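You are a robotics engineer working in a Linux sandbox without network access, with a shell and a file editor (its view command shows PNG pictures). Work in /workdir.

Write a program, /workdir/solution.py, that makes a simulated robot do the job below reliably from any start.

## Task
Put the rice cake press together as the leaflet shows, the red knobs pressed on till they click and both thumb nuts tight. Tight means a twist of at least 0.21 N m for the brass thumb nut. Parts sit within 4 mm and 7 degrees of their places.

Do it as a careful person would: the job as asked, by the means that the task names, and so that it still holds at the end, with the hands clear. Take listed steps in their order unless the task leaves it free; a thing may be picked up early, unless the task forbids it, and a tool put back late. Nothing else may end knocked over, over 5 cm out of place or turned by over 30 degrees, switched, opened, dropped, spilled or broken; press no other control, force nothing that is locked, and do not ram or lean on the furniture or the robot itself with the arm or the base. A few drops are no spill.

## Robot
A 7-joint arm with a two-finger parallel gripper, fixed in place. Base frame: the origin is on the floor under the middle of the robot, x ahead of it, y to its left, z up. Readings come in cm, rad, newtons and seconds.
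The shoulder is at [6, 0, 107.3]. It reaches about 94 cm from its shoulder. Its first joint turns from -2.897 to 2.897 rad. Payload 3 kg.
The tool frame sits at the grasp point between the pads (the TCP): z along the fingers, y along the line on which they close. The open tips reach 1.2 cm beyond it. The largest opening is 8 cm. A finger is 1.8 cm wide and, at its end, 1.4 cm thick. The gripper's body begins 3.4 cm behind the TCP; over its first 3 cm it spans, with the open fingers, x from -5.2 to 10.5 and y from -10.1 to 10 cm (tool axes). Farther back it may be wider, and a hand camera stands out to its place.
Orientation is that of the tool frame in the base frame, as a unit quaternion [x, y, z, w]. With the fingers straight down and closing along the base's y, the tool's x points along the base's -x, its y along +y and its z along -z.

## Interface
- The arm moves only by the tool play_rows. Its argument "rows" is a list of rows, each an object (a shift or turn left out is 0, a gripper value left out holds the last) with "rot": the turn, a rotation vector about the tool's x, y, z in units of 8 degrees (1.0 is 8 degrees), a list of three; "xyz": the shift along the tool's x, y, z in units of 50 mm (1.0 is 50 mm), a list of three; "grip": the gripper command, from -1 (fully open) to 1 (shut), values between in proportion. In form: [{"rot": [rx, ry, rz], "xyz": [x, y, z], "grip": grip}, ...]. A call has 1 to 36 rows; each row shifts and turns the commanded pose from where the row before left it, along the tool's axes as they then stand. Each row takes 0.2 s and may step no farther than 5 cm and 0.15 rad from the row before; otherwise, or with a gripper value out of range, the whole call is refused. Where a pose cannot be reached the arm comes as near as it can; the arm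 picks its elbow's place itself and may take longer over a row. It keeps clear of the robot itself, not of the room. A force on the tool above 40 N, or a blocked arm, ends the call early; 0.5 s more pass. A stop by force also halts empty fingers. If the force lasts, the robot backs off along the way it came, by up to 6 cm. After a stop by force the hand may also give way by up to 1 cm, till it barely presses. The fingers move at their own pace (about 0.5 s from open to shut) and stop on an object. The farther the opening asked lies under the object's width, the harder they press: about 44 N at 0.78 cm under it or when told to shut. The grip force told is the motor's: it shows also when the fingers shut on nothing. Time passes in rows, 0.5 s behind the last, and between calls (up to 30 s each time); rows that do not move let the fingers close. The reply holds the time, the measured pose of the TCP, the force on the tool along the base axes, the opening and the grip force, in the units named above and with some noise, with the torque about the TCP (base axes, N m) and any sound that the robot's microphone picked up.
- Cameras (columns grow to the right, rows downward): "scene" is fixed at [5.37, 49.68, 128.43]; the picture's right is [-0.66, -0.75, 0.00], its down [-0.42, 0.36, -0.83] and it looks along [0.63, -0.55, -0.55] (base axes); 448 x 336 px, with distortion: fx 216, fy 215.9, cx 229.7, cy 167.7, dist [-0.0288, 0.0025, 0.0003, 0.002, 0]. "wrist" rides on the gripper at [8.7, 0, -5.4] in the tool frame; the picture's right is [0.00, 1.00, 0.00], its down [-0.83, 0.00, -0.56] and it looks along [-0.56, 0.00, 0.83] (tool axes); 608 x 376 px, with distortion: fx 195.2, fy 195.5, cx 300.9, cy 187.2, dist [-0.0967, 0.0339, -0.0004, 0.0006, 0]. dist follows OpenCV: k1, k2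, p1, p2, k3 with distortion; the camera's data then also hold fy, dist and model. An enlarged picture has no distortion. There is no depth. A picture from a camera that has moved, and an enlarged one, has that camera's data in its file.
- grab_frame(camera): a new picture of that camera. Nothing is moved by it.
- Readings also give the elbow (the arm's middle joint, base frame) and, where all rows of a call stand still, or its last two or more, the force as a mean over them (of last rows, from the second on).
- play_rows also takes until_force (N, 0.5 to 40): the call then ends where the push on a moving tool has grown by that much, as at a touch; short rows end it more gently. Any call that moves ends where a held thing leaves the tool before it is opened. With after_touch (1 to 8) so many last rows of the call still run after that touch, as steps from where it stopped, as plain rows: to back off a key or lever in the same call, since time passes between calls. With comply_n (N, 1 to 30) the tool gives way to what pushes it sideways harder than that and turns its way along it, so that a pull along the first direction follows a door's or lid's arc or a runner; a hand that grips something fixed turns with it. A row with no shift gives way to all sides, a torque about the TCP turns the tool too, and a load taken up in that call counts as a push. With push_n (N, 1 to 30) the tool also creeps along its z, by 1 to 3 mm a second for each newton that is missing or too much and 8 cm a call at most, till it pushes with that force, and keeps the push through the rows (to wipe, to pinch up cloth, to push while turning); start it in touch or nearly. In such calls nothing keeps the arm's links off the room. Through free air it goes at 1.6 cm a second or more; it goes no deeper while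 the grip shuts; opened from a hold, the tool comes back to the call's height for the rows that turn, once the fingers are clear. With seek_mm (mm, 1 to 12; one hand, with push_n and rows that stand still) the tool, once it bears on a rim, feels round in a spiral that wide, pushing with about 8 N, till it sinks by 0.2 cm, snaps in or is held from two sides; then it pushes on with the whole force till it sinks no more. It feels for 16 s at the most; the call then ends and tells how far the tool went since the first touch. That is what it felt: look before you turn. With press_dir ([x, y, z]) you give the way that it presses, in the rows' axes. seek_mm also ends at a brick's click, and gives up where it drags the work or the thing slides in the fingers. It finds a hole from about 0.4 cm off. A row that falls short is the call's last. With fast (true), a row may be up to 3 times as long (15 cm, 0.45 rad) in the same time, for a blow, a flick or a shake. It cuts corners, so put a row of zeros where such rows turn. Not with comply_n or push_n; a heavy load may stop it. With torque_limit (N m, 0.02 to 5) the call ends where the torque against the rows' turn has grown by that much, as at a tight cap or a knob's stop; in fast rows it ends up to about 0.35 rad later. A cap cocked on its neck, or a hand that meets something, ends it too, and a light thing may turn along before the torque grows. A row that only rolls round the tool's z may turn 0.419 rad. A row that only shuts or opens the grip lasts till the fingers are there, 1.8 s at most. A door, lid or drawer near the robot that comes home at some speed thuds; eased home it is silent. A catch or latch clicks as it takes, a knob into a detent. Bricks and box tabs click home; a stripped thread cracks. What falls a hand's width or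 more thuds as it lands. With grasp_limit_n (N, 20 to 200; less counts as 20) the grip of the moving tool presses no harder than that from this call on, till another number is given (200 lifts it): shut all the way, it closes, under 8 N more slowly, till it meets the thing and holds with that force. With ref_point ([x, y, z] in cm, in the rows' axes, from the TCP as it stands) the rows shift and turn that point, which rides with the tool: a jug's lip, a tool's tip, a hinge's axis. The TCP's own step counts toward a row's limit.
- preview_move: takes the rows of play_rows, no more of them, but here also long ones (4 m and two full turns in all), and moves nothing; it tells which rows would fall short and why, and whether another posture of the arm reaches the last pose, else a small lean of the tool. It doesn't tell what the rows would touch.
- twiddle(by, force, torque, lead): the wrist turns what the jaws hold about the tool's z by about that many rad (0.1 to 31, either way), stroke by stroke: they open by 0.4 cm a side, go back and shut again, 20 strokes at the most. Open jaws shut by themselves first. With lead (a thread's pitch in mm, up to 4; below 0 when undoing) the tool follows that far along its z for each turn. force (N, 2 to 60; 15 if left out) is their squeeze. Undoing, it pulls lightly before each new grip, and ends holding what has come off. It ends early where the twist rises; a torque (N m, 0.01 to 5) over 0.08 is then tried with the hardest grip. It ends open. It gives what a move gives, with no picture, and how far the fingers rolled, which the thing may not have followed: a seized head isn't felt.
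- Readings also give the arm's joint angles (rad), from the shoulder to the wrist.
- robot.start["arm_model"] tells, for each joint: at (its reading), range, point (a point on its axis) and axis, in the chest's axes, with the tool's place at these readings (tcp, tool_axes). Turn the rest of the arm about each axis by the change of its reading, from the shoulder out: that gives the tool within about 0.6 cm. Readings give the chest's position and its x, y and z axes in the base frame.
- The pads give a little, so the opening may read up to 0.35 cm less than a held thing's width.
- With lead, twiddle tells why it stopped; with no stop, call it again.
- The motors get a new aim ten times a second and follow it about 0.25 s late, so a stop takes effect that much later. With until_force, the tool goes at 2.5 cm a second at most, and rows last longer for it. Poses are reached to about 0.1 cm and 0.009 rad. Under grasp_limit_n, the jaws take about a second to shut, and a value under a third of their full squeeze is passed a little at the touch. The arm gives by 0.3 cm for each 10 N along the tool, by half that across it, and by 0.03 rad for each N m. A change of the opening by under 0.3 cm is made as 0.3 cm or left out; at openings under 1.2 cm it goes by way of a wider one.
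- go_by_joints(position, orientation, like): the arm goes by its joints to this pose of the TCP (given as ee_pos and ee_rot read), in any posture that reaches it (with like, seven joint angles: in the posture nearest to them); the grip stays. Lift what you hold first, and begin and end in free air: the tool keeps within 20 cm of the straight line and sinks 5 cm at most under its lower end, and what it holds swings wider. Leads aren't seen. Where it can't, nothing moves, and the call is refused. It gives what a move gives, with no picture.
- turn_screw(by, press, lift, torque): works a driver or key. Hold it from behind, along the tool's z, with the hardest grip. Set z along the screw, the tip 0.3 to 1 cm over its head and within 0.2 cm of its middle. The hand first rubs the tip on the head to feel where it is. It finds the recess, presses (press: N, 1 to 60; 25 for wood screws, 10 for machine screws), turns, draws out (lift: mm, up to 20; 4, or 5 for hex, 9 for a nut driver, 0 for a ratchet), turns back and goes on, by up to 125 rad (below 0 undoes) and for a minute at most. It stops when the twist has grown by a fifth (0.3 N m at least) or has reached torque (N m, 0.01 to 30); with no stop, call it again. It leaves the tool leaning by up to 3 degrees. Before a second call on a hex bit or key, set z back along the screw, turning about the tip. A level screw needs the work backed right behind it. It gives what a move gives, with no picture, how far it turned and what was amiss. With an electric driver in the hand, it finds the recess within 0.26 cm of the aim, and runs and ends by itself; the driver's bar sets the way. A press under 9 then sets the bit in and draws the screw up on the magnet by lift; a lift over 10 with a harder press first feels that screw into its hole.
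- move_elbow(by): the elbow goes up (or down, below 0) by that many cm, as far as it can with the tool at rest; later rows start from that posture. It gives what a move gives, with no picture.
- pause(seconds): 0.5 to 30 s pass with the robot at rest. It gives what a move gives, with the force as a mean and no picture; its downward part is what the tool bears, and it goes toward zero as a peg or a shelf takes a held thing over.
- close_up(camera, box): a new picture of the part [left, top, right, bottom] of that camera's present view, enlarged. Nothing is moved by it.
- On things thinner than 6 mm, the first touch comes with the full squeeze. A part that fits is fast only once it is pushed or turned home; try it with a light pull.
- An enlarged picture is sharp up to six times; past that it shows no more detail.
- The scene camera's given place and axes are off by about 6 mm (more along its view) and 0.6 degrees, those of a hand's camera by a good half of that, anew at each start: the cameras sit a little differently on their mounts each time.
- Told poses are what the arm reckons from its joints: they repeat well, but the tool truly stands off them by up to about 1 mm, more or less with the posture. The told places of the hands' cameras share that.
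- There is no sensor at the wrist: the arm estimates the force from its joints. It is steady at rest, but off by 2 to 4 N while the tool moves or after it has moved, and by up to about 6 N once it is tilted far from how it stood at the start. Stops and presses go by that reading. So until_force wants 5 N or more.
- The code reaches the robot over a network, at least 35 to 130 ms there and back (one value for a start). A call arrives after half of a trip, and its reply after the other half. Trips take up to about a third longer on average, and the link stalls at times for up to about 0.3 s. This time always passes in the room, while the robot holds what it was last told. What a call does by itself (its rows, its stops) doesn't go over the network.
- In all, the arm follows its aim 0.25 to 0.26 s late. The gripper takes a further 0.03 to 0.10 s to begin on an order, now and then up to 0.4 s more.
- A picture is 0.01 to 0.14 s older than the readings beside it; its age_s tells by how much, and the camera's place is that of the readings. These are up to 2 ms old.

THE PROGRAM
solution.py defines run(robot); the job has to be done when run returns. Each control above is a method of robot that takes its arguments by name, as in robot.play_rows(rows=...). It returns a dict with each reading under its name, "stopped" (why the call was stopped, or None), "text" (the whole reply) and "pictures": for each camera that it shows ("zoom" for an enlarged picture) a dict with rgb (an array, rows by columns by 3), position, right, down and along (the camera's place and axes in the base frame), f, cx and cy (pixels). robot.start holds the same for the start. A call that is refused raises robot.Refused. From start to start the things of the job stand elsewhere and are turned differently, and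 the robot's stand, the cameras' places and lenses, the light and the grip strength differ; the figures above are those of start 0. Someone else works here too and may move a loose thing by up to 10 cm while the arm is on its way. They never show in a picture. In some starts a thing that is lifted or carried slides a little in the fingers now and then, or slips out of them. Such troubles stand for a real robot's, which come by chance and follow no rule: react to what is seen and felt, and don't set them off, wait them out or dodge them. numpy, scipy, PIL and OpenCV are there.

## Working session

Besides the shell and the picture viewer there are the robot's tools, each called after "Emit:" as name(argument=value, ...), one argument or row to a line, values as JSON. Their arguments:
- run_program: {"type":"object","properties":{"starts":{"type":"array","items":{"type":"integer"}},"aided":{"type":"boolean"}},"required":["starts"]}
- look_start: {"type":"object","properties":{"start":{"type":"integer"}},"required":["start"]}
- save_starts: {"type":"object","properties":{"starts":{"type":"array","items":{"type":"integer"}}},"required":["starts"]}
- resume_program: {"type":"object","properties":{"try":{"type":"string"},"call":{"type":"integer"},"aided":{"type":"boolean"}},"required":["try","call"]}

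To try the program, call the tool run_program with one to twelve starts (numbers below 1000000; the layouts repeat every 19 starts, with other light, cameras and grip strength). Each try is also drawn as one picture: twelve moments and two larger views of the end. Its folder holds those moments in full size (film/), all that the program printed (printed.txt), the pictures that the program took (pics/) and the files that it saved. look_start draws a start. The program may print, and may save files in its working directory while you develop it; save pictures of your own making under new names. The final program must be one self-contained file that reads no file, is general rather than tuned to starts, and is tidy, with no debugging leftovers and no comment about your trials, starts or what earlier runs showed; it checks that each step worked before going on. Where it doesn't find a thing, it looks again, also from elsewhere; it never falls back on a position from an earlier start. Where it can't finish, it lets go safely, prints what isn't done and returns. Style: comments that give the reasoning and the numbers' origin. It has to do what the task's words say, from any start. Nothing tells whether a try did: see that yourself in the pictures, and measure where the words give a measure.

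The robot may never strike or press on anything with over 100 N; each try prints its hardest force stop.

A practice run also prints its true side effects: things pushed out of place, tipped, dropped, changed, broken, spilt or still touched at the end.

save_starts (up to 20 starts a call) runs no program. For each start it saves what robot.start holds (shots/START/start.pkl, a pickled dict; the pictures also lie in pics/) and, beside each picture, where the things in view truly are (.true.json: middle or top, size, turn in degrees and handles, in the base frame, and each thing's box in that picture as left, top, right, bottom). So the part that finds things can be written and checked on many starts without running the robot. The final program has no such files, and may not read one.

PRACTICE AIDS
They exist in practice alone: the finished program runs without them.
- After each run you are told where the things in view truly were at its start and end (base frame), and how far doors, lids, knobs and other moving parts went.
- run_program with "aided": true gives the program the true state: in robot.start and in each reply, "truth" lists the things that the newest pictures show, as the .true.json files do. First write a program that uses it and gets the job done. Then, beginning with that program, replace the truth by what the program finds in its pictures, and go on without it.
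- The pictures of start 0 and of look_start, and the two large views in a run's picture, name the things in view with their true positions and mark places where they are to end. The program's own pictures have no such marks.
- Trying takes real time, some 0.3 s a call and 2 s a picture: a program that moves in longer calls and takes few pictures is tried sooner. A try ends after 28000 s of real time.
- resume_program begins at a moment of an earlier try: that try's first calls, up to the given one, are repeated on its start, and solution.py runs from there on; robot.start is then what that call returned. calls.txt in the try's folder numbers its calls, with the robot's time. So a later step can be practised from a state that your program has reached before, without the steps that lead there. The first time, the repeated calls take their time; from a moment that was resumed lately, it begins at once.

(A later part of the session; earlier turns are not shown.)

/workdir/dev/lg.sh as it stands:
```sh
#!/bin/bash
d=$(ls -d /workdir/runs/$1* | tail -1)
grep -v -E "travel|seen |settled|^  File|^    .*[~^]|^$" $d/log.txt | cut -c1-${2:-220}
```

Emit:
run_program(
  starts=[25,33,36,41,21,29,30,37,19,32,34,27],
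)

```text
start 25: the program ran to its end; ended at 543 s after 237 calls; force stops 0; side effects: none; picture: runs/059_start25/film.png
truly, at the start (base frame, cm): press base middle [50.9, 48.1, 81.1], turned -49.0 degrees; green mould plate middle [44.7, 38.5, 73.5], turned -45.0 degrees; yellow press bar middle [41.5, 31.5, 73.6], turned -42.0 degrees; wooden top bar middle [35.3, 29.4, 73.6], turned -47.0 degrees; steel mould ring middle [11.8, 57.6, 74.2], turned 66.0 degrees; white tamper middle [54.8, 12.8, 76.7], turned -50.0 degrees; steel mould ring middle [18.6, 44.0, 74.2], turned 179.0 degrees; white tamper middle [70.5, 5.3, 76.7], turned 43.0 degrees; steel mould ring middle [31.3, 64.9, 74.2], turned -27.0 degrees; white tamper middle [59.3, 5.2, 76.7], turned -65.0 degrees; steel mould ring middle [24.2, 59.6, 74.2], turned 23.0 degrees; white tamper middle [70.5, 27.0, 76.7], turned 135.0 degrees; guide tube middle [34.7, 76.7, 79.4], turned -36.0 degrees; guide tube middle [39.5, 73.1, 79.4], turned -36.0 degrees; red knob middle [64.7, 47.1, 73.9], turned -108.0 degrees; red knob middle [65.4, 23.1, 73.9], turned -110.0 degrees
truly, at the end (base frame, cm): press base middle [50.9, 48.1, 81.1], turned -49.0 degrees; green mould plate middle [50.8, 48.1, 74.8], turned -49.0 degrees; yellow press bar middle [41.5, 31.4, 73.6], turned -42.0 degrees; wooden top bar middle [35.3, 29.4, 73.6], turned -47.0 degrees; steel mould ring middle [11.8, 57.6, 74.2], turned 66.0 degrees; white tamper middle [54.8, 12.8, 76.7], turned -50.0 degrees; steel mould ring middle [44.0, 55.8, 75.5], turned -147.0 degrees; white tamper middle [70.5, 5.3, 76.7], turned 43.0 degrees; steel mould ring middle [31.3, 64.9, 74.2], turned -27.0 degrees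; white tamper middle [59.3, 5.2, 76.7], turned -65.0 degrees; steel mould ring middle [24.2, 59.6, 74.2], turned 23.0 degrees; white tamper middle [70.5, 27.0, 76.7], turned 135.0 degrees; guide tube middle [34.7, 76.7, 79.4], turned -36.0 degrees; guide tube middle [39.5, 73.1, 79.4], turned -36.0 degrees; red knob middle [75.8, 16.4, 73.9], turned -70.0 degrees; red knob middle [65.4, 23.1, 73.9], turned -110.0 degrees
Looking again, since the plate slipped out.
Looking again, since the plate slipped out.

start 33: the program ran to its end; ended at 384 s after 167 calls; force stops 0; side effects: none; picture: runs/059_start33/film.png
truly, at the start (base frame, cm): press base middle [60.9, 29.7, 81.1], turned -43.0 degrees; green mould plate middle [52.8, 24.1, 73.5], turned -46.0 degrees; yellow press bar middle [51.7, 14.1, 73.6], turned -50.0 degrees; wooden top bar middle [33.7, 21.1, 73.6], turned -46.0 degrees; steel mould ring middle [43.0, 68.3, 74.2], turned -30.0 degrees; white tamper middle [66.4, -2.5, 76.7], turned 51.0 degrees; steel mould ring middle [30.5, 44.8, 74.2], turned -124.0 degrees; white tamper middle [87.1, 4.2, 76.7], turned 140.0 degrees; steel mould ring middle [36.6, 39.9, 74.2], turned -42.0 degrees; white tamper middle [87.8, 13.2, 76.7], turned -110.0 degrees; steel mould ring middle [13.9, 48.0, 74.2], turned 99.0 degrees; white tamper middle [79.3, 8.0, 76.7], turned 119.0 degrees; guide tube middle [40.9, 54.6, 79.4], turned -42.0 degrees; guide tube middle [45.4, 50.6, 79.4], turned -42.0 degrees; red knob middle [82.4, 18.2, 73.9], turned 68.0 degrees; red knob middle [57.9, -2.1, 73.9], turned 175.0 degrees
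truly, at the end (base frame, cm): press base middle [60.9, 29.7, 81.1], turned -43.0 degrees; green mould plate middle [60.9, 29.7, 74.8], turned -43.0 degrees; yellow press bar middle [51.3, 13.8, 73.6], turned -47.0 degrees; wooden top bar middle [33.7, 21.1, 73.6], turned -46.0 degrees; steel mould ring middle [43.0, 68.3, 74.2], turned -30.0 degrees; white tamper middle [66.4, -2.5, 76.7], turned 51.0 degrees; steel mould ring middle [30.5, 44.8, 74.2], turned -124.0 degrees; steel mould ring middle [36.9, 42.7, 74.2], turned -41.0 degrees; steel mould ring middle [53.5, 36.7, 75.5], turned 116.0 degrees; guide tube middle [40.9, 54.6, 79.4], turned -42.0 degrees; guide tube middle [45.4, 50.6, 79.4], turned -42.0 degrees; red knob middle [57.9, -2.1, 73.9], turned 175.0 degrees; brass thumb nut middle [24.4, 40.3, 73.8], turned -91.0 degrees; brass thumb nut middle [51.5, 55.0, 73.8], turned -46.0 degrees; peg board middle [43.2, 52.6, 75.0], turned -42.0 degrees; leaflet middle [78.0, 43.6, 86.3], turned -44.0 degrees
Looking again, since the plate slipped out.
Looking again, since the plate slipped out.

start 36: the program ran to its end; ended at 624 s after 284 calls; force stops 0; side effects: none; picture: runs/059_start36/film.png
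truly, at the start (base frame, cm): press base middle [73.2, 5.0, 81.1], turned -93.0 degrees; green mould plate middle [60.2, 6.8, 73.5], turned -95.0 degrees; yellow press bar middle [51.7, 4.6, 73.6], turned -87.0 degrees; wooden top bar middle [44.0, 4.8, 73.6], turned -89.0 degrees; steel mould ring middle [54.9, 44.9, 74.2], turned -86.0 degrees; white tamper middle [58.6, -22.1, 76.7], turned 100.0 degrees; steel mould ring middle [50.8, 27.4, 74.2], turned -146.0 degrees; white tamper middle [68.5, -24.8, 76.7], turned -141.0 degrees; steel mould ring middle [86.7, 32.7, 74.2], turned -52.0 degrees; white tamper middle [53.1, -29.1, 76.7], turned -58.0 degrees; steel mould ring middle [64.2, 29.1, 74.2], turned -166.0 degrees; white tamper middle [81.8, -24.8, 76.7], turned 68.0 degrees; guide tube middle [74.3, 37.9, 79.4], turned -102.0 degrees; guide tube middle [73.1, 32.1, 79.4], turned -102.0 degrees; red knob middle [67.3, -16.9, 73.9], turned 147.0 degrees; red knob middle [41.7, -15.8, 73.9], turned -128.0 degrees
truly, at the end (base frame, cm): press base middle [73.2, 5.0, 81.1], turned -93.0 degrees; green mould plate middle [73.2, 5.0, 74.8], turned -93.0 degrees; yellow press bar middle [51.7, 4.6, 73.6], turned -87.0 degrees; wooden top bar middle [44.0, 4.8, 73.6], turned -89.0 degrees; steel mould ring middle [54.9, 44.9, 74.2], turned -86.0 degrees; white tamper middle [58.6, -22.1, 76.7], turned 100.0 degrees; steel mould ring middle [73.7, 15.2, 75.5], turned -130.0 degrees; white tamper middle [68.5, -24.8, 76.7], turned -141.0 degrees; steel mould ring middle [86.7, 32.7, 74.2], turned -52.0 degrees; white tamper middle [53.1, -29.1, 76.7], turned -58.0 degrees; steel mould ring middle [64.9, 28.3, 74.2], turned -165.0 degrees; guide tube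 middle [74.3, 37.9, 79.4], turned -102.0 degrees; guide tube middle [73.1, 32.1, 79.4], turned -102.0 degrees; red knob middle [41.7, -15.8, 73.9], turned -128.0 degrees; brass thumb nut middle [47.9, 37.7, 73.8], turned 169.0 degrees; brass thumb nut middle [70.0, 45.0, 73.8], turned -127.0 degrees
Looking again, since the plate slipped out.
Looking again, since the plate met something over its spot.
Looking again, since the plate slipped out.

start 41: the program ran to its end; ended at 364 s after 160 calls; force stops 0; side effects: none; picture: runs/059_start41/film.png
truly, at the start (base frame, cm): press base middle [70.6, 8.0, 81.1], turned -93.0 degrees; green mould plate middle [60.4, 3.0, 73.5], turned -89.0 degrees; yellow press bar middle [52.7, 9.4, 73.6], turned -94.0 degrees; wooden top bar middle [44.5, 6.9, 73.6], turned -88.0 degrees; steel mould ring middle [49.7, 32.4, 74.2], turned 19.0 degrees; white tamper middle [45.4, -14.9, 76.7], turned -135.0 degrees; steel mould ring middle [67.9, 48.9, 74.2], turned -85.0 degrees; white tamper middle [59.3, -33.1, 76.7], turned -10.0 degrees; steel mould ring middle [44.5, 48.3, 74.2], turned 48.0 degrees; white tamper middle [74.5, -28.0, 76.7], turned 173.0 degrees; steel mould ring middle [58.0, 51.9, 74.2], turned -58.0 degrees; white tamper middle [52.0, -32.4, 76.7], turned -159.0 degrees; guide tube middle [63.8, 40.7, 79.4], turned -97.0 degrees; guide tube middle [63.0, 34.8, 79.4], turned -97.0 degrees; red knob middle [79.1, 6.8, 73.9], turned 51.0 degrees; red knob middle [61.2, -17.7, 73.9], turned -168.0 degrees
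truly, at the end (base frame, cm): press base middle [70.6, 8.0, 81.1], turned -93.0 degrees; green mould plate middle [67.4, 11.0, 74.8], turned -92.0 degrees; yellow press bar middle [52.7, 9.4, 73.6], turned -94.0 degrees; wooden top bar middle [44.5, 6.9, 73.6], turned -88.0 degrees; steel mould ring middle [49.7, 32.4, 74.2], turned 19.0 degrees; white tamper middle [45.4, -14.9, 76.7], turned -135.0 degrees; steel mould ring middle [67.9, 48.9, 74.2], turned -85.0 degrees; white tamper middle [59.3, -33.1, 76.7], turned -10.0 degrees; steel mould ring middle [44.5, 48.3, 74.2], turned 48.0 degrees; white tamper middle [74.5, -28.0, 76.7], turned 173.0 degrees; steel mould ring middle [58.0, 51.9, 74.2], turned -58.0 degrees; white tamper middle [52.0, -32.4, 76.7], turned -159.0 degrees; guide tube middle [63.8, 40.7, 79.4], turned -97.0 degrees; guide tube middle [63.0, 34.8, 79.4], turned -97.0 degrees; red knob middle [71.5, 32.4, 73.9], turned -100.0 degrees; red knob middle [61.3, -17.8, 73.9], turned -168.0 degrees
Looking again, since the knob has moved.
Looking again, since the plate slipped out.
Looking again, since the plate slipped out.
Looking again, since there is no free spot on the table.
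Looking again, since there is no free spot on the table.
Looking again, since there is no free spot on the table.
Looking again, since there is no free spot on the table.
Looking again, since there is no free spot on the table.
Looking again, since there is no free spot on the table.
Looking again, since there is no free spot on the table.
Giving up, since there is no free spot on the table. Not done: plate, ring, ring, ring, ring, tamper, tamper, tamper, tamper, tube, tube, press bar, knob, knob, knob, knob, top bar, nut, nut.

start 21: the program ran to its end; ended at 385 s after 180 calls; force stops 0; side effects: none; picture: runs/059_start21/film.png
truly, at the start (base frame, cm): press base middle [47.1, 35.8, 81.1], turned -42.0 degrees; green mould plate middle [38.9, 30.4, 73.5], turned -45.0 degrees; yellow press bar middle [27.3, 31.0, 73.6], turned -43.0 degrees; wooden top bar middle [28.1, 19.8, 73.6], turned -44.0 degrees; steel mould ring middle [9.3, 55.5, 74.2], turned -131.0 degrees; white tamper middle [52.9, 6.2, 76.7], turned 179.0 degrees; steel mould ring middle [20.4, 60.4, 74.2], turned 68.0 degrees; white tamper middle [73.7, 8.3, 76.7], turned -84.0 degrees; steel mould ring middle [25.3, 50.6, 74.2], turned 23.0 degrees; white tamper middle [57.1, 12.1, 76.7], turned 145.0 degrees; steel mould ring middle [15.8, 66.2, 74.2], turned -45.0 degrees; white tamper middle [58.5, -1.7, 76.7], turned -65.0 degrees; guide tube middle [33.0, 70.2, 79.4], turned -67.0 degrees; guide tube middle [35.4, 64.7, 79.4], turned -67.0 degrees; red knob middle [46.5, 9.1, 73.9], turned -71.0 degrees; red knob middle [69.9, 18.3, 73.9], turned -154.0 degrees
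truly, at the end (base frame, cm): press base middle [47.1, 35.8, 81.1], turned -42.0 degrees; green mould plate middle [47.1, 35.9, 74.8], turned -42.0 degrees; yellow press bar middle [27.3, 31.0, 73.6], turned -43.0 degrees; wooden top bar middle [28.1, 19.8, 73.6], turned -44.0 degrees; steel mould ring middle [9.3, 55.5, 74.2], turned -131.0 degrees; steel mould ring middle [20.4, 60.4, 74.2], turned 68.0 degrees; white tamper middle [73.7, 8.3, 76.7], turned -84.0 degrees; steel mould ring middle [39.6, 42.8, 75.5], turned 22.0 degrees; steel mould ring middle [15.8, 66.2, 74.2], turned -45.0 degrees; guide tube middle [33.0, 70.2, 79.4], turned -67.0 degrees; guide tube middle [35.4, 64.7, 79.4], turned -67.0 degrees; brass thumb nut middle [5.4, 48.1, 73.8], turned -93.0 degrees; brass thumb nut middle [33.1, 56.8, 73.8], turned 9.0 degrees; peg board middle [34.2, 67.4, 75.0], turned -67.0 degrees; leaflet middle [67.2, 52.3, 86.3], turned -37.0 degrees
Looking again, since the plate slipped out.
Looking again, since the plate slipped out.

start 29: the program ran to its end; ended at 1001 s after 419 calls; force stops 0; side effects: none; picture: runs/059_start29/film.png
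truly, at the start (base frame, cm): press base middle [36.2, 48.3, 81.1], turned -40.0 degrees; green mould plate middle [27.5, 41.2, 73.5], turned -44.0 degrees; yellow press bar middle [26.2, 33.3, 73.6], turned -45.0 degrees; wooden top bar middle [19.2, 30.2, 73.6], turned -44.0 degrees; steel mould ring middle [6.1, 50.7, 74.2], turned 101.0 degrees; white tamper middle [33.9, 15.0, 76.7], turned -39.0 degrees; steel mould ring middle [19.3, 82.3, 74.2], turned 46.0 degrees; white tamper middle [53.6, 18.2, 76.7], turned -17.0 degrees; steel mould ring middle [-1.4, 68.1, 74.2], turned 106.0 degrees; white tamper middle [45.6, 5.2, 76.7], turned 0.0 degrees; steel mould ring middle [3.9, 73.7, 74.2], turned -59.0 degrees; white tamper middle [52.0, 26.5, 76.7], turned -126.0 degrees; guide tube middle [13.0, 70.6, 79.4], turned -56.0 degrees; guide tube middle [16.4, 65.7, 79.4], turned -56.0 degrees; red knob middle [61.2, 42.2, 73.9], turned 79.0 degrees; red knob middle [40.9, 17.1, 73.9], turned 5.0 degrees
truly, at the end (base frame, cm): press base middle [36.2, 48.3, 81.1], turned -40.0 degrees; green mould plate middle [36.3, 48.3, 74.8], turned -40.0 degrees; yellow press bar middle [26.2, 33.3, 73.6], turned -45.0 degrees; wooden top bar middle [19.2, 30.2, 73.6], turned -44.0 degrees; steel mould ring middle [28.6, 54.9, 75.5], turned 109.0 degrees; white tamper middle [33.9, 15.0, 76.7], turned -39.0 degrees; steel mould ring middle [19.3, 82.3, 74.2], turned 46.0 degrees; white tamper middle [53.6, 18.2, 76.7], turned -17.0 degrees; steel mould ring middle [-1.5, 69.4, 74.2], turned 99.0 degrees; white tamper middle [45.6, 5.2, 76.7], turned 0.0 degrees; steel mould ring middle [3.9, 73.7, 74.2], turned -59.0 degrees; white tamper middle [52.0, 26.5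, 76.7], turned -126.0 degrees; guide tube middle [13.0, 70.6, 79.4], turned -56.0 degrees; guide tube middle [18.5, 74.9, 78.2], turned -40.0 degrees; red knob middle [61.2, 42.2, 73.9], turned 79.0 degrees; red knob middle [40.9, 17.1, 73.9], turned 5.0 degrees
Looking again, since the plate slipped out.
Looking again, since the plate slipped out.
Looking again, since the plate slipped out.
Looking again, since the plate slipped out.
Looking again, since the plate slipped out.
Looking again, since the plate slipped out.

start 30: the program ran to its end; ended at 354 s after 173 calls; force stops 0; side effects: none; picture: runs/059_start30/film.png
truly, at the start (base frame, cm): press base middle [51.2, 59.8, 81.1], turned -39.0 degrees; green mould plate middle [45.5, 46.1, 73.5], turned 143.0 degrees; yellow press bar middle [36.6, 41.9, 73.6], turned -45.0 degrees; wooden top bar middle [33.3, 38.2, 73.6], turned -45.0 degrees; steel mould ring middle [5.1, 64.6, 74.2], turned -8.0 degrees; white tamper middle [60.2, 30.7, 76.7], turned -43.0 degrees; steel mould ring middle [28.4, 83.8, 74.2], turned 89.0 degrees; white tamper middle [52.6, 18.3, 76.7], turned -140.0 degrees; steel mould ring middle [21.2, 61.1, 74.2], turned -158.0 degrees; white tamper middle [75.3, 25.1, 76.7], turned 41.0 degrees; steel mould ring middle [14.0, 76.8, 74.2], turned -37.0 degrees; white tamper middle [60.2, 15.3, 76.7], turned 117.0 degrees; guide tube middle [24.9, 74.4, 79.4], turned -67.0 degrees; guide tube middle [27.2, 68.9, 79.4], turned -67.0 degrees; red knob middle [65.4, 40.9, 73.9], turned -69.0 degrees; red knob middle [69.8, 28.8, 73.9], turned 2.0 degrees
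truly, at the end (base frame, cm): press base middle [51.2, 59.8, 81.1], turned -39.0 degrees; green mould plate middle [51.1, 59.8, 74.8], turned 141.0 degrees; yellow press bar middle [36.6, 41.9, 73.6], turned -45.0 degrees; wooden top bar middle [33.3, 38.2, 73.6], turned -45.0 degrees; steel mould ring middle [5.1, 64.6, 74.2], turned -8.0 degrees; white tamper middle [60.2, 30.7, 76.7], turned -43.0 degrees; steel mould ring middle [28.4, 83.8, 74.2], turned 89.0 degrees; white tamper middle [52.6, 18.3, 76.7], turned -140.0 degrees; steel mould ring middle [43.2, 66.2, 75.5], turned -59.0 degrees; white tamper middle [75.3, 25.1, 76.7], turned 41.0 degrees; steel mould ring middle [14.0, 76.8, 74.2], turned -37.0 degrees; white tamper middle [60.2, 15.3, 76.7], turned 117.0 degrees; guide tube middle [24.9, 74.4, 79.4], turned -67.0 degrees; guide tube middle [27.2, 68.9, 79.4], turned -67.0 degrees; red knob middle [65.4, 40.9, 73.9], turned -69.0 degrees; red knob middle [69.8, 28.8, 73.9], turned 2.0 degrees
Looking again, since the plate slipped out.
Looking again, since the plate slipped out.

start 37: the program ran to its end; ended at 279 s after 130 calls; force stops 0; side effects: none; picture: runs/059_start37/film.png
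truly, at the start (base frame, cm): press base middle [42.7, 53.1, 81.1], turned -38.0 degrees; green mould plate middle [34.1, 42.8, 73.5], turned -46.0 degrees; yellow press bar middle [36.1, 31.2, 73.6], turned -46.0 degrees; wooden top bar middle [21.9, 36.0, 73.6], turned -46.0 degrees; steel mould ring middle [4.8, 50.8, 74.2], turned -164.0 degrees; white tamper middle [43.8, 12.0, 76.7], turned 50.0 degrees; steel mould ring middle [6.5, 63.1, 74.2], turned -102.0 degrees; white tamper middle [48.4, 27.2, 76.7], turned 121.0 degrees; steel mould ring middle [9.5, 79.5, 74.2], turned 64.0 degrees; white tamper middle [61.5, 14.9, 76.7], turned -83.0 degrees; steel mould ring middle [-1.4, 59.0, 74.2], turned -135.0 degrees; white tamper middle [68.3, 33.6, 76.7], turned 109.0 degrees; guide tube middle [21.9, 76.5, 79.4], turned -47.0 degrees; guide tube middle [26.0, 72.1, 79.4], turned -47.0 degrees; red knob middle [83.1, 28.8, 73.9], turned 86.0 degrees; red knob middle [78.9, 38.1, 73.9], turned 115.0 degrees
truly, at the end (base frame, cm): press base middle [42.7, 53.1, 81.1], turned -38.0 degrees; green mould plate middle [28.5, 49.8, 74.4], turned -44.0 degrees; yellow press bar middle [36.1, 31.2, 73.6], turned -46.0 degrees; wooden top bar middle [21.9, 36.0, 73.6], turned -46.0 degrees; steel mould ring middle [4.8, 50.8, 74.2], turned -164.0 degrees; white tamper middle [43.8, 12.0, 76.7], turned 50.0 degrees; steel mould ring middle [6.5, 63.1, 74.2], turned -102.0 degrees; white tamper middle [48.4, 27.2, 76.7], turned 121.0 degrees; steel mould ring middle [9.5, 79.5, 74.2], turned 64.0 degrees; white tamper middle [61.5, 14.9, 76.7], turned -83.0 degrees; steel mould ring middle [-1.4, 59.0, 74.2], turned -135.0 degrees; white tamper middle [68.3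, 33.6, 76.7], turned 109.0 degrees; guide tube middle [21.9, 76.5, 79.4], turned -47.0 degrees; guide tube middle [26.0, 72.1, 79.4], turned -47.0 degrees; red knob middle [83.1, 28.8, 73.9], turned 86.0 degrees; red knob middle [78.9, 38.1, 73.9], turned 115.0 degrees
Looking again, since the plate slipped out.
Looking again, since the plate slipped out.
Looking again, since there is no free spot on the table.
Looking again, since there is no free spot on the table.
Looking again, since there is no free spot on the table.
Looking again, since there is no free spot on the table.
Looking again, since there is no free spot on the table.
Looking again, since there is no free spot on the table.
Looking again, since there is no free spot on the table.
Looking again, since there is no free spot on the table.
Giving up, since there is no free spot on the table. Not done: plate, ring, ring, ring, ring, tamper, tamper, tamper, tamper, tube, tube, press bar, knob, knob, knob, knob, top bar, nut, nut.

start 19: the program ran to its end; ended at 433 s after 190 calls; force stops 0; side effects: none; picture: runs/059_start19/film.png
truly, at the start (base frame, cm): press base middle [74.3, -4.4, 81.1], turned -88.0 degrees; green mould plate middle [63.3, -2.3, 73.5], turned 90.0 degrees; yellow press bar middle [55.6, -3.2, 73.6], turned -87.0 degrees; wooden top bar middle [49.5, -6.3, 73.6], turned -93.0 degrees; steel mould ring middle [59.6, 19.5, 74.2], turned 40.0 degrees; white tamper middle [61.1, -39.2, 76.7], turned -6.0 degrees; steel mould ring middle [63.3, 28.6, 74.2], turned -111.0 degrees; white tamper middle [71.8, -28.2, 76.7], turned 154.0 degrees; steel mould ring middle [91.1, 22.9, 74.2], turned -116.0 degrees; white tamper middle [84.1, -45.0, 76.7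], turned 47.0 degrees; steel mould ring middle [74.4, 40.1, 74.2], turned -28.0 degrees; white tamper middle [54.1, -35.7, 76.7], turned 32.0 degrees; guide tube middle [78.9, 28.2, 79.4], turned -93.0 degrees; guide tube middle [78.6, 22.2, 79.4], turned -93.0 degrees; red knob middle [83.9, -29.5, 73.9], turned -8.0 degrees; red knob middle [61.4, -22.4, 73.9], turned -23.0 degrees
truly, at the end (base frame, cm): press base middle [74.3, -4.4, 81.1], turned -88.0 degrees; green mould plate middle [74.3, -4.5, 74.8], turned 92.0 degrees; yellow press bar middle [55.6, -3.2, 73.6], turned -87.0 degrees; wooden top bar middle [49.5, -6.3, 73.6], turned -93.0 degrees; steel mould ring middle [74.0, 5.7, 75.5], turned 138.0 degrees; white tamper middle [61.1, -39.2, 76.7], turned -6.0 degrees; steel mould ring middle [63.3, 28.6, 74.2], turned -111.0 degrees; white tamper middle [71.8, -28.2, 76.7], turned 154.0 degrees; steel mould ring middle [91.1, 22.9, 74.2], turned -116.0 degrees; white tamper middle [84.1, -45.0, 76.7], turned 47.0 degrees; steel mould ring middle [74.4, 40.1, 74.2], turned -28.0 degrees; white tamper middle [54.1, -35.7, 76.7], turned 32.0 degrees; guide tube middle [78.9, 28.2, 79.4], turned -93.0 degrees; guide tube middle [78.6, 22.2, 79.4], turned -93.0 degrees; red knob middle [83.9, -29.5, 73.9], turned -8.0 degrees; red knob middle [61.4, -22.4, 73.9], turned -23.0 degrees
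Looking again, since the plate slipped out.
Looking again, since the plate has moved.
Looking again, since the plate slipped out.

start 32: the program ran to its end; ended at 260 s after 112 calls; force stops 0; side effects: none; picture: runs/059_start32/film.png
truly, at the start (base frame, cm): press base middle [45.3, 38.5, 81.1], turned -42.0 degrees; green mould plate middle [38.7, 29.7, 73.5], turned -48.0 degrees; yellow press bar middle [33.4, 24.9, 73.6], turned -45.0 degrees; wooden top bar middle [28.8, 20.9, 73.6], turned -49.0 degrees; steel mould ring middle [12.3, 37.7, 74.2], turned -161.0 degrees; white tamper middle [52.3, 12.7, 76.7], turned 137.0 degrees; steel mould ring middle [3.1, 46.6, 74.2], turned -162.0 degrees; white tamper middle [64.9, 18.2, 76.7], turned 81.0 degrees; steel mould ring middle [10.1, 54.5, 74.2], turned 140.0 degrees; white tamper middle [59.0, 3.9, 76.7], turned -40.0 degrees; steel mould ring middle [18.4, 49.2, 74.2], turned -15.0 degrees; white tamper middle [70.6, 9.2, 76.7], turned 52.0 degrees; guide tube middle [22.3, 58.6, 79.4], turned -13.0 degrees; guide tube middle [28.1, 57.2, 79.4], turned -13.0 degrees; red knob middle [54.3, 6.8, 73.9], turned -149.0 degrees; red knob middle [56.1, 19.0, 73.9], turned 107.0 degrees
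truly, at the end (base frame, cm): press base middle [45.3, 38.5, 81.1], turned -42.0 degrees; green mould plate middle [39.2, 32.5, 73.5], turned -46.0 degrees; yellow press bar middle [33.4, 24.9, 73.6], turned -45.0 degrees; wooden top bar middle [28.8, 20.9, 73.6], turned -49.0 degrees; steel mould ring middle [12.3, 37.7, 74.2], turned -161.0 degrees; white tamper middle [52.3, 12.7, 76.7], turned 137.0 degrees; steel mould ring middle [3.1, 46.6, 74.2], turned -162.0 degrees; white tamper middle [64.9, 18.2, 76.7], turned 81.0 degrees; steel mould ring middle [10.1, 54.5, 74.2], turned 140.0 degrees; white tamper middle [59.0, 3.9, 76.7], turned -40.0 degrees; steel mould ring middle [18.4, 49.2, 74.2], turned -15.0 degrees; white tamper middle [70.6, 9.2, 76.7], turned 52.0 degrees; guide tube middle [22.3, 58.6, 79.4], turned -13.0 degrees; guide tube middle [28.1, 57.2, 79.4], turned -13.0 degrees; red knob middle [54.3, 6.8, 73.9], turned -149.0 degrees; red knob middle [56.1, 19.0, 73.9], turned 107.0 degrees
Looking again, since the plate slipped out.
Looking again, since there is no free spot on the table.
Looking again, since there is no free spot on the table.
Looking again, since there is no free spot on the table.
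Looking again, since there is no free spot on the table.
Looking again, since there is no free spot on the table.
Looking again, since there is no free spot on the table.
Looking again, since there is no free spot on the table.
Looking again, since there is no free spot on the table.
Looking again, since there is no free spot on the table.
Giving up, since there is no free spot on the table. Not done: plate, ring, ring, ring, ring, tamper, tamper, tamper, tamper, tube, tube, press bar, knob, knob, knob, knob, top bar, nut, nut.

start 34: the program ran to its end; ended at 239 s after 118 calls; force stops 0; side effects: none; picture: runs/059_start34/film.png
truly, at the start (base frame, cm): press base middle [71.8, -1.9, 81.1], turned -93.0 degrees; green mould plate middle [60.9, 3.0, 73.5], turned -93.0 degrees; yellow press bar middle [52.0, 3.9, 73.6], turned -92.0 degrees; wooden top bar middle [45.7, 4.8, 73.6], turned -88.0 degrees; steel mould ring middle [61.4, 44.3, 74.2], turned -22.0 degrees; white tamper middle [55.5, -19.8, 76.7], turned 57.0 degrees; steel mould ring middle [46.3, 41.0, 74.2], turned -60.0 degrees; white tamper middle [44.3, -18.4, 76.7], turned 46.0 degrees; steel mould ring middle [76.9, 47.7, 74.2], turned -140.0 degrees; white tamper middle [49.4, -29.5, 76.7], turned 61.0 degrees; steel mould ring middle [82.5, 34.3, 74.2], turned 77.0 degrees; white tamper middle [85.1, -31.8, 76.7], turned 139.0 degrees; guide tube middle [69.4, 34.4, 79.4], turned -89.0 degrees; guide tube middle [69.5, 28.4, 79.4], turned -89.0 degrees; red knob middle [78.6, -29.9, 73.9], turned 78.0 degrees; red knob middle [63.0, -18.1, 73.9], turned 17.0 degrees
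truly, at the end (base frame, cm): press base middle [71.8, -1.9, 81.1], turned -93.0 degrees; green mould plate middle [71.8, -2.0, 74.8], turned -92.0 degrees; yellow press bar middle [52.0, 3.9, 73.6], turned -92.0 degrees; wooden top bar middle [45.7, 4.8, 73.6], turned -88.0 degrees; steel mould ring middle [61.4, 44.3, 74.2], turned -22.0 degrees; white tamper middle [55.5, -19.8, 76.7], turned 57.0 degrees; steel mould ring middle [72.2, 8.2, 75.5], turned -124.0 degrees; white tamper middle [44.3, -18.4, 76.7], turned 46.0 degrees; white tamper middle [49.4, -29.5, 76.7], turned 61.0 degrees; steel mould ring middle [82.5, 34.3, 74.2], turned 77.0 degrees; white tamper middle [85.1, -31.8, 76.7], turned 139.0 degrees; guide tube middle [69.4, 34.4, 79.4], turned -89.0 degrees; guide tube middle [69.5, 28.4, 79.4], turned -89.0 degrees; red knob middle [78.6, -29.9, 73.9], turned 78.0 degrees; red knob middle [63.0, -18.1, 73.9], turned 17.0 degrees; red knob middle [61.5, -25.9, 73.9], turned 33.0 degrees
Looking again, since the plate slipped out.
Looking again, since the ring slipped out.

start 27: the program ran to its end; ended at 620 s after 268 calls; force stops 0; side effects: none; picture: runs/059_start27/film.png
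truly, at the start (base frame, cm): press base middle [67.9, 31.4, 81.1], turned -45.0 degrees; green mould plate middle [41.6, 42.8, 73.5], turned 134.0 degrees; yellow press bar middle [37.5, 35.0, 73.6], turned -42.0 degrees; wooden top bar middle [32.1, 31.7, 73.6], turned -44.0 degrees; steel mould ring middle [11.8, 69.6, 74.2], turned -167.0 degrees; white tamper middle [52.9, 20.7, 76.7], turned -37.0 degrees; steel mould ring middle [18.9, 64.3, 74.2], turned 179.0 degrees; white tamper middle [66.4, 15.8, 76.7], turned -29.0 degrees; steel mould ring middle [25.6, 56.6, 74.2], turned -132.0 degrees; white tamper middle [58.4, 7.8, 76.7], turned -66.0 degrees; steel mould ring middle [33.0, 76.3, 74.2], turned 163.0 degrees; white tamper middle [74.1, 12.6, 76.7], turned 30.0 degrees; guide tube middle [27.6, 69.9, 79.4], turned -51.0 degrees; guide tube middle [31.3, 65.2, 79.4], turned -51.0 degrees; red knob middle [79.1, 41.8, 73.9], turned 15.0 degrees; red knob middle [59.4, 28.1, 73.9], turned -57.0 degrees
truly, at the end (base frame, cm): press base middle [67.9, 31.4, 81.1], turned -45.0 degrees; green mould plate middle [67.8, 31.4, 74.8], turned 135.0 degrees; yellow press bar middle [36.7, 35.2, 73.6], turned -40.0 degrees; wooden top bar middle [32.1, 31.7, 73.6], turned -44.0 degrees; steel mould ring middle [11.8, 69.6, 74.2], turned -167.0 degrees; white tamper middle [52.9, 20.7, 76.7], turned -37.0 degrees; steel mould ring middle [18.9, 64.3, 74.2], turned 179.0 degrees; white tamper middle [66.7, 16.3, 76.7], turned -30.0 degrees; steel mould ring middle [60.6, 38.7, 75.5], turned -162.0 degrees; white tamper middle [58.4, 7.8, 76.7], turned -66.0 degrees; steel mould ring middle [33.0, 76.3, 74.2], turned 163.0 degrees; white tamper middle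 [74.2, 12.6, 76.7], turned 30.0 degrees; guide tube middle [27.6, 69.9, 79.4], turned -51.0 degrees; guide tube middle [31.3, 65.2, 79.4], turned -51.0 degrees; red knob middle [44.5, 56.5, 73.9], turned 115.0 degrees; red knob middle [59.4, 28.1, 73.9], turned -57.0 degrees
Looking again, since the plate slipped out.
Looking again, since the plate slipped out.
```

```bash
cd /workdir; dev/lg.sh 059_start29 170 | grep -vE "slab |leaflet|found|mount" | head -90
```

```text
  22    40 ===== plate0
  22    40 EARLY knob [41.7  56.33 73.  ]
  24    56 located knob [41.78 56.39 73.  ] 0.0 1.0
  24    56 grasp knob -10 0 59.2
  26    59 last look [-0.05 -0.03  0.  ] 1.0
  31    66 gripped knob 2.08 26.9
  32    66 hold knob [ 0.   -0.04 -0.04] 0.0 0.72 2.08 
  34    67 hold knob [-0.  0. -0.] 0.0 0.79 2.08 
  36    75 aside knob [68.13 30.99 73.  ] -44 0.03 tilt 0 0 lean 0.0 q [ 0.66  0.94 -0.22  1.53  0.28  0.7   0.02]
  38    78 EARLY knob [47.68 49.64 73.  ]
  40    82 located knob [47.65 49.61 73.  ] 0.0 1.0
  40    82 grasp knob -8 0 57.3
  42    85 last look [ 0.   -0.03  0.  ] 1.0
  44    88 gripped knob 2.07 27.5
  45    88 hold knob [ 0.   -0.03  0.02] 0.0 0.85 2.07 
  47    89 hold knob [-0.   -0.   -0.01] 0.0 0.88 2.07 
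  49    97 aside knob [64.01 22.44 73.  ] -44 -0.03 tilt 0 0 lean 0.0 q [ 0.54  0.76 -0.16  1.88  0.22  0.51 -0.57]
  53   106 located plate [27.51 41.17 73.  ] -44.26 1.0
  53   106 grasp plate 73 0 39.6
  55   111 last look [-0.   -0.04 -0.03] 0.99
  58   115 gripped plate 5.96 27.4
  59   115 hold plate [ 0.   -0.03 -0.02] -0.1 0.96 5.96 
  61   119    !  [21.73, 48.37, 88.0] [-0.1, -0.4, 0.4] 7.96 {'heard': 'thud'}
  61   119 SABOTAGE plate [21.73 48.37 88.  ] roll 3 on base [-11.    -9.33  15.  ]
  64   123 TROUBLE the plate slipped out [21.71 48.28 89.94] 0.0 
  75   137 suspects plate [(array([22., 50.]), 135, 0.58), (array([26., 46.]), 135, 0.42), (array([16., 56.]), 135, 0.24)]
  83   161 inspect plate [22.5 49.6 73.5] 0.0 -> [22.79 49.28 74.35] lean 3 0.95
  83   161 CLEAR plate None None
  85   185    ! stopped in row 13: the force on the tool changed by as much as was ask [22.09, 49.9, 76.14] [0.0, -0.8, 0.4] 0.0 {}
  86   190 DRAG plate [ 1.55 -5.8   0.  ] [ 1.52 -5.69 -0.85] 0
  95   202 inspect plate [23.9 45.2 74.3] 0.0 -> [24.47 44.42 73.48] lean 0 0.98
  97   219 located plate [24.46 44.42 73.  ] -47.73 1.0
  97   219 grasp plate 65 0 41.1
  99   224 last look [ 0.   -0.05 -0.02] 0.96
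 102   228 gripped plate 5.96 27.1
 103   228 hold plate [-0.   -0.04 -0.05] -0.2 0.96 5.96 
 106   233 measured post [24.71 58.17 73.  ] [ 0.11 -0.02] 0.85 from [-6.1 -8.  12. ]
 108   236 measured post [47.83 38.45 73.  ] [0.13 0.02] 0.79 from [-5.9 -7.9 12.1]
 108   236 posts apart 30.391
 108   236 aim plate 81 0
 109   236 hold plate [-0.    0.   -0.01] -0.1 0.92 5.96 
 110   238 SABOTAGE plate [36.25 48.38 93.64] roll 0 on base [-0.06  0.04 20.64]
 112   240 TROUBLE the plate slipped out [36.27 48.33 95.66] 0.0 
 131   273 inspect tamper [36.8 47.5 76.7] 0.0 -> [39.06 50.46 74.05] lean 89 0.32
 131   273 inspect tamper [36.8 47.5 76.7] 4.0 -> [39.42 50.51 79.14] lean 112 0.22
 131   273 inspect tamper [36.8 47.5 76.7] 8.0 -> [40.16 50.08 87.74] lean 135 0.44
 131   273 inspect tamper [36.8 47.5 76.7] 12.0 -> [39.9  50.19 88.2 ] lean 85 0.43
 131   273 suspects plate [(array([40., 44.]), 126, 0.5), (array([37., 48.]), 126, 0.4)]
 139   312 inspect plate [39.8 43.8 73.5] 0.0 -> [39.   44.88 74.8 ] lean 0 0.92
 139   312 CLEAR plate None None
 141   332    ! stopped in row 14: the force on the tool changed by as much as was ask [39.38, 45.03, 76.55] [0.0, -1.2, -0.7] 0.0 {}
 142   337 DRAG plate [-5.8  -1.55  0.  ] [-5.72 -1.53 -0.  ] 0
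 151   350 inspect plate [34.9 43.8 74.8] 0.0 -> [35.98 44.05 74.78] lean 0 0.97
 151   350 CLEAR plate None None
 153   373    ! stopped in row 13: the force on the tool changed by as much as was ask [36.19, 44.18, 76.56] [0.5, -0.6, -0.1] 0.0 {}
 154   377 DRAG plate [-3.  -5.2  0. ] [-2.94 -5.3  -0.25] 0
 164   395 inspect plate [33.9 40.4 74.8] 0.0 -> [33.27 39.65 74.38] lean 5 0.94
 164   395 CLEAR plate None None
 166   419    ! stopped in row 12: the force on the tool changed by as much as was ask [33.98, 40.33, 76.37] [-0.4, -0.2, -0.4] 0.0 {}
 167   423 DRAG plate [-1.55  5.8   0.  ] [-1.38  5.75  0.35] 0
 170   430 UNWIND [ 1.96 -0.29 -0.94  2.61 -0.58  0.8  -1.13]
 172   434 UNWOUND [ 1.04 -0.18 -0.04  2.14 -0.01  1.18 -1.59] [ 33.11  42.05 112.02] 91.69847384064764
 178   440 inspect plate [32.2 43.7 74.4] 0.0 -> [32.65 42.83 74.48] lean 7 0.94
 178   440 CLEAR plate plate [32.69 42.87 73.98]
 186   461 inspect plate [32.7 42.8 74.5] 0.0 -> [32.64 42.81 74.49] lean 7 0.94
 186   461 grasp plate 65 2 40.9
 188   475 last look [-0.   -0.05  0.  ] 0.96
 191   479 gripped plate 5.96 26.7
 195   492    ! stopped in row 31: the force on the tool changed by as much as was ask [34.2, 34.74, 74.39] [0.4, 0.8, 0.0] 5.96 {}
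 195   492 aside plate [34.12 34.71 73.  ] -44 0.02 tilt 0 0 lean 0.0 q [ 0.96  0.47 -0.04  2.51  0.13  0.15 -1.58]
 205   504 inspect plate [34.1 34.7 73.5] 0.0 -> [34.19 34.74 73.48] lean 0 0.88
 207   522 located plate [34.19 34.77 73.  ] -43.89 1.0
 207   522 grasp plate 85 0 38.0
 209   528 last look [-0.   -0.03 -0.01] 0.9
 211   531 gripped plate 5.96 26.8
 212   531 hold plate [-0.02 -0.03 -0.02] -0.1 0.96 5.96 
 214   534    ! stopped in row 7: the held thing left the tool; the commanded pose is  [34.94, 35.87, 92.33] [0.2, -1.1, -0.4] 0.0 {'heard': 'thud'}
 214   534 TROUBLE the plate slipped out [34.94 35.87 92.33] 0.0 
 225   547 suspects plate [(array([33., 37.]), 135, 0.48), (array([37., 32.]), 135, 0.46)]
 233   570 inspect plate [32.9 36.6 73.5] 0.0 -> [34.23 35.05 73.48] lean 0 0.89
 235   585 located plate [34.25 35.06 73.  ] -45.37 1.0
 235   585 grasp plate 83 0 38.2
 237   591 last look [ 0.   -0.01 -0.03] 0.97
 240   595 gripped plate 5.96 26.8
 241   595 hold plate [ 0.   -0.04 -0.03] -0.1 0.95 5.96 
 244   599 measured post [47.84 38.45 73.  ] [0.01 0.01] 0.83 from [-6.  -8.1 12. ]
 245   602    ! stopped in row 12: the held thing left the tool; the commanded pose is [11.91, 55.82, 96.01] [0.2, -0.4, -0.2] 0.15 {'heard': 'thud'}
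 245   602 TROUBLE the plate slipped out [11.91 55.82 96.01] 0.15 
 256   615 suspects plate [(array([11., 54.]), 153, 0.65), (array([24., 48.]), 153, 0.22)]
 264   638 inspect plate [11.4 54.1 73.5] 0.0 -> [11.27 54.15 74.44] lean 19 0.98
```

```bash
cd /workdir; for s in 32 36; do echo == $s; dev/lg.sh 059_start$s 170 | grep -E "SABOT|TROUBLE|aside|inspect|CLEAR|DRAG|grasp|gripped" | head -36; done
```

```text
== 32
  24    55 grasp knob 12 0 56.8
  28    62 gripped knob 2.06 42.9
  33    71 aside knob [78.36 20.73 73.  ] -48 -0.01 tilt 0 0 lean 0.0 q [ 0.39  1.12 -0.16  1.17  0.2   0.86 -0.33]
  37    86 grasp nut -7 -8 59.4
  41    94 gripped nut 2.73 43.2
  46   103 aside nut [21.81 74.79 73.  ] -48 0.0 tilt -8 -8 lean 0.0 q [ 1.36  1.18 -0.04  1.01  0.2   1.    1.14]
  50   111 grasp plate 90 0 37.4
  54   120 gripped plate 5.94 43.1
  62   131 SABOTAGE plate [45.27 38.49 93.82] roll 4 on base [-0.02 -0.05 20.82]
  65   134 TROUBLE the plate slipped out [45.28 38.5  95.7 ] 0.0 
  84   176 inspect plate [40.  32.1 73.5] 0.0 -> [39.51 32.63 74.21] lean 10 0.98
  84   176 CLEAR plate plate [39.56 32.7  73.71]
  92   198 inspect plate [39.5 32.6 74.2] 0.0 -> [39.52 32.63 74.18] lean 10 0.98
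  92   198 grasp plate -91 -1 37.0
  98   223 gripped plate 5.92 43.1
  99   224 TROUBLE there is no free spot on the table [39.44 32.43 76.52] 5.92 
 100   226 TROUBLE there is no free spot on the table [39.46 32.48 78.44] 5.94 
 101   228 TROUBLE there is no free spot on the table [39.37 32.49 80.44] 5.94 
 102   230 TROUBLE there is no free spot on the table [39.33 32.51 82.45] 5.94 
 103   232 TROUBLE there is no free spot on the table [39.35 32.49 84.44] 5.94 
 104   234 TROUBLE there is no free spot on the table [39.34 32.49 86.43] 5.94 
 105   236 TROUBLE there is no free spot on the table [39.31 32.47 88.38] 5.94 
 106   238 TROUBLE there is no free spot on the table [39.33 32.47 90.35] 5.94 
 107   240 TROUBLE there is no free spot on the table [39.32 32.49 92.43] 5.94 
== 36
  24    53 grasp plate 78 0 47.5
  28    61 gripped plate 5.97 41.0
  31    66 SABOTAGE plate [63.83 20.76 89.58] roll 3 on base [-15.29 -10.05  16.58]
  34    69 TROUBLE the plate slipped out [63.82 20.81 91.59] 0.0 
  53   105 inspect ring [64.3 29.1 74.2] 0.0 -> [64.29 29.03 74.27] lean 1 0.49
  61   124 inspect plate [63.8 21.4 73.5] 0.0 -> [63.46 21.   75.34] lean 6 0.97
  69   146 inspect ring [64.4 29.3 74.2] 0.0 -> [64.28 29.03 74.27] lean 1 0.47
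  77   162 inspect ring [88.4 25.3 74.2] 0.0 -> [85.43 21.88 76.52] lean 87 0.48
  85   178 inspect ring [66.5 37.8 74.2] 0.0 -> [69.81 41.17 75.64] lean 88 0.22
  93   194 inspect ring [64.3 29.1 74.2] 0.0 -> [64.27 29.03 74.26] lean 1 0.48
  93   194 CLEAR plate None None
  96   214 DRAG plate [1.55 5.8  0.  ] [ 1.56  5.75 -0.52] 0
 105   226 inspect plate [64.5 25.1 75.3] 0.0 -> [64.53 24.23 75.39] lean 7 0.97
 105   226 CLEAR plate None None
 108   251 DRAG plate [-1.55 -5.8   0.  ] [-1.43 -5.82 -0.15] 0
 117   263 inspect plate [63.4 20.2 75.4] 0.0 -> [63.8  19.67 75.2 ] lean 6 0.97
 117   263 CLEAR plate None None
 120   290 DRAG plate [0. 6. 0.] [ 0.05  6.01 -1.17] 0
 129   303 inspect plate [63.8 23.9 75.2] 0.0 -> [63.6  22.84 75.33] lean 6 0.97
 129   303 CLEAR plate None None
 132   326 DRAG plate [-0. -6.  0.] [ 0.04 -5.96 -0.17] 0
 141   338 inspect plate [63.6 18.6 75.3] 0.0 -> [63.94 18.68 75.19] lean 6 0.97
 141   338 CLEAR plate plate [63.95 18.73 74.69]
 149   358 inspect plate [63.9 18.7 75.2] 0.0 -> [63.94 18.68 75.19] lean 6 0.97
 149   358 grasp plate 61 6 52.3
 156   384 gripped plate 5.97 41.2
 160   394 aside plate [62.82 39.46 73.  ] -95 2.26 tilt 0 -1 lean 0.0 q [ 0.68  0.87 -0.08  1.57  0.07  0.71 -0.91]
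 160   394 TROUBLE the plate met something over its spot [62.84 39.43 76.61] 5.97 
 164   409 aside plate [62.49  0.35 73.  ] -95 0.02 tilt 0 0 lean 0.0 q [ 0.14  0.65 -0.12  2.11  0.19  0.39 -1.62]
 174   421 inspect plate [62.5  0.3 73.5] 0.0 -> [62.46  0.38 73.54] lean 0 0.91
 192   464 inspect ring [64.9 28.3 74.2] 0.0 -> [64.9  28.3  74.23] lean 0 0.9
 194   474 grasp plate 85 0 49.2
 198   482 gripped plate 5.97 40.6
 201   485 SABOTAGE plate [62.68 -1.05 89.6 ] roll 0 on base [  6.55 -10.2   16.6 ]
 203   487 TROUBLE the plate slipped out [62.7  -1.06 91.58] 0.0 
 222   523 inspect plate [63.   0.7 73.5] 0.0 -> [62.85 -0.62 73.51] lean 0 0.94
```

```bash
cd /workdir; dev/lg.sh 059_start29 170 | grep -E "SABOT|TROUBLE|aside|inspect|CLEAR|DRAG|grasp|gripped|left the|hold " | tail -48; echo; grep -h -B0 "held thing left" runs/04[0-9]_*/log.txt runs/05[0-7]*/log.txt | wc -l; grep -c "held thing left" runs/049_*/log.txt runs/054_*/log.txt runs/058_*/log.txt runs/059_*/log.txt | grep -v ":0"; grep -h "gripped plate" runs/049_*/log.txt runs/054_*/log.txt | awk '{print $NF}' | xargs
```

```text
 211   531 gripped plate 5.96 26.8
 212   531 hold plate [-0.02 -0.03 -0.02] -0.1 0.96 5.96 
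 214   534    ! stopped in row 7: the held thing left the tool; the commanded pose is  [34.94, 35.87, 92.33] [0.2, -1.1, -0.4] 0.0 {'heard': 'thud'}
 214   534 TROUBLE the plate slipped out [34.94 35.87 92.33] 0.0 
 233   570 inspect plate [32.9 36.6 73.5] 0.0 -> [34.23 35.05 73.48] lean 0 0.89
 235   585 grasp plate 83 0 38.2
 240   595 gripped plate 5.96 26.8
 241   595 hold plate [ 0.   -0.04 -0.03] -0.1 0.95 5.96 
 245   602    ! stopped in row 12: the held thing left the tool; the commanded pose is [11.91, 55.82, 96.01] [0.2, -0.4, -0.2] 0.15 {'heard': 'thud'}
 245   602 TROUBLE the plate slipped out [11.91 55.82 96.01] 0.15 
 264   638 inspect plate [11.4 54.1 73.5] 0.0 -> [11.27 54.15 74.44] lean 19 0.98
 264   638 CLEAR plate None None
 267   662 DRAG plate [-4.24  4.24  0.  ] [-4.24  4.25  0.22] 0
 276   675 inspect plate [ 8.3 57.1 74.4] 0.0 -> [ 8.65 56.97 74.45] lean 19 0.99
 276   675 CLEAR plate None None
 279   702 DRAG plate [ 5.8  -1.55  0.  ] [ 5.57 -1.46 -0.41] 0
 288   715 inspect plate [12.7 55.9 74.5] 0.0 -> [12.4  56.33 74.26] lean 6 0.92
 288   715 CLEAR plate tube [16.39 65.57 74.2 ]
 290   730 grasp tube 81 0 57.8
 295   738 gripped tube 1.59 27.0
 296   738 hold tube [-0.   -0.04  0.04] 0.0 0.78 1.59 
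 298   740 hold tube [-0. -0. -0.] 0.0 0.82 1.59 
 300   745 aside tube [18.66 74.78 73.  ] -44 -0.02 tilt 0 0 lean 0.0 q [ 1.49  0.99 -0.12  1.2   0.12  0.96 -1.76]
 302   748 CLEAR plate plate [12.43 56.37 73.77]
 310   758 inspect plate [12.4 56.3 74.3] 0.0 -> [12.4  56.32 74.25] lean 6 0.92
 310   758 grasp plate 73 -2 47.8
 314   776 gripped plate 5.96 27.3
 316   779    ! stopped in row 4: the held thing left the tool; the commanded pose is  [12.36, 56.21, 86.68] [0.2, -0.4, 0.2] 0.0 {}
 316   779 TROUBLE the plate slipped out [12.36 56.21 86.68] 0.0 
 335   815 inspect plate [12.1 56.6 73.5] 0.0 -> [11.9  56.66 74.24] lean 6 0.91
 335   815 CLEAR plate plate [11.93 56.7  73.74]
 343   837 inspect plate [11.9 56.7 74.2] 0.0 -> [11.89 56.67 74.23] lean 6 0.91
 343   837 grasp plate 69 -1 48.0
 347   855 gripped plate 5.96 26.7
 351   869 aside plate [34.12 34.71 73.  ] -44 -0.02 tilt 0 0 lean 0.0 q [ 1.09  0.48 -0.13  2.5   0.38  0.18 -1.77]
 361   881 inspect plate [34.1 34.7 73.5] 0.0 -> [34.   34.76 73.49] lean 0 0.88
 363   896 grasp plate 85 0 37.8
 367   905 gripped plate 5.96 26.9
 368   905 hold plate [-0.   -0.04 -0.02] -0.2 0.98 5.96 
 374   912 hold plate [ 0.    0.   -0.02] -0.1 0.95 5.96 
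 375   915    ! stopped in row 12: the held thing left the tool; the commanded pose is [36.29, 48.24, 92.16] [0.4, -0.7, -0.6] 4.95 {}
 375   915 TROUBLE the plate slipped out [36.29 48.24 92.16] 4.95 
 394   952 inspect plate [36.6 48.1 73.5] 0.0 -> [36.29 48.26 74.8 ] lean 0 0.93
 399   974 grasp ring 84 15 43.1
 403   981 gripped ring 4.69 26.9
 404   981 hold ring [-0.   -0.05 -0.  ] 0.0 0.73 4.69 
 408   986 hold ring [0. 0. 0.] 0.0 0.79 4.69 
 410   990 hold ring [ 0.  0. -0.] 0.0 0.76 4.69 

77
runs/049_start20/log.txt:2
runs/049_start26/log.txt:3
runs/049_start29/log.txt:1
runs/049_start34/log.txt:4
runs/049_start35/log.txt:2
runs/049_start37/log.txt:1
runs/054_start23/log.txt:2
runs/054_start38/log.txt:3
runs/054_start39/log.txt:2
runs/054_start47/log.txt:1
runs/059_start29/log.txt:4
runs/059_start34/log.txt:1
runs/059_start37/log.txt:1
31.8 29.2 27.8 26.2 25.8 24.5 27.3 40.7 42.7 41.3 30.9 26.6 23.7 33.8 42.7 35.6 27.2 28.1 41.3 31.6 31.3 30.8 37.7 41.5 29.1 44.9
```

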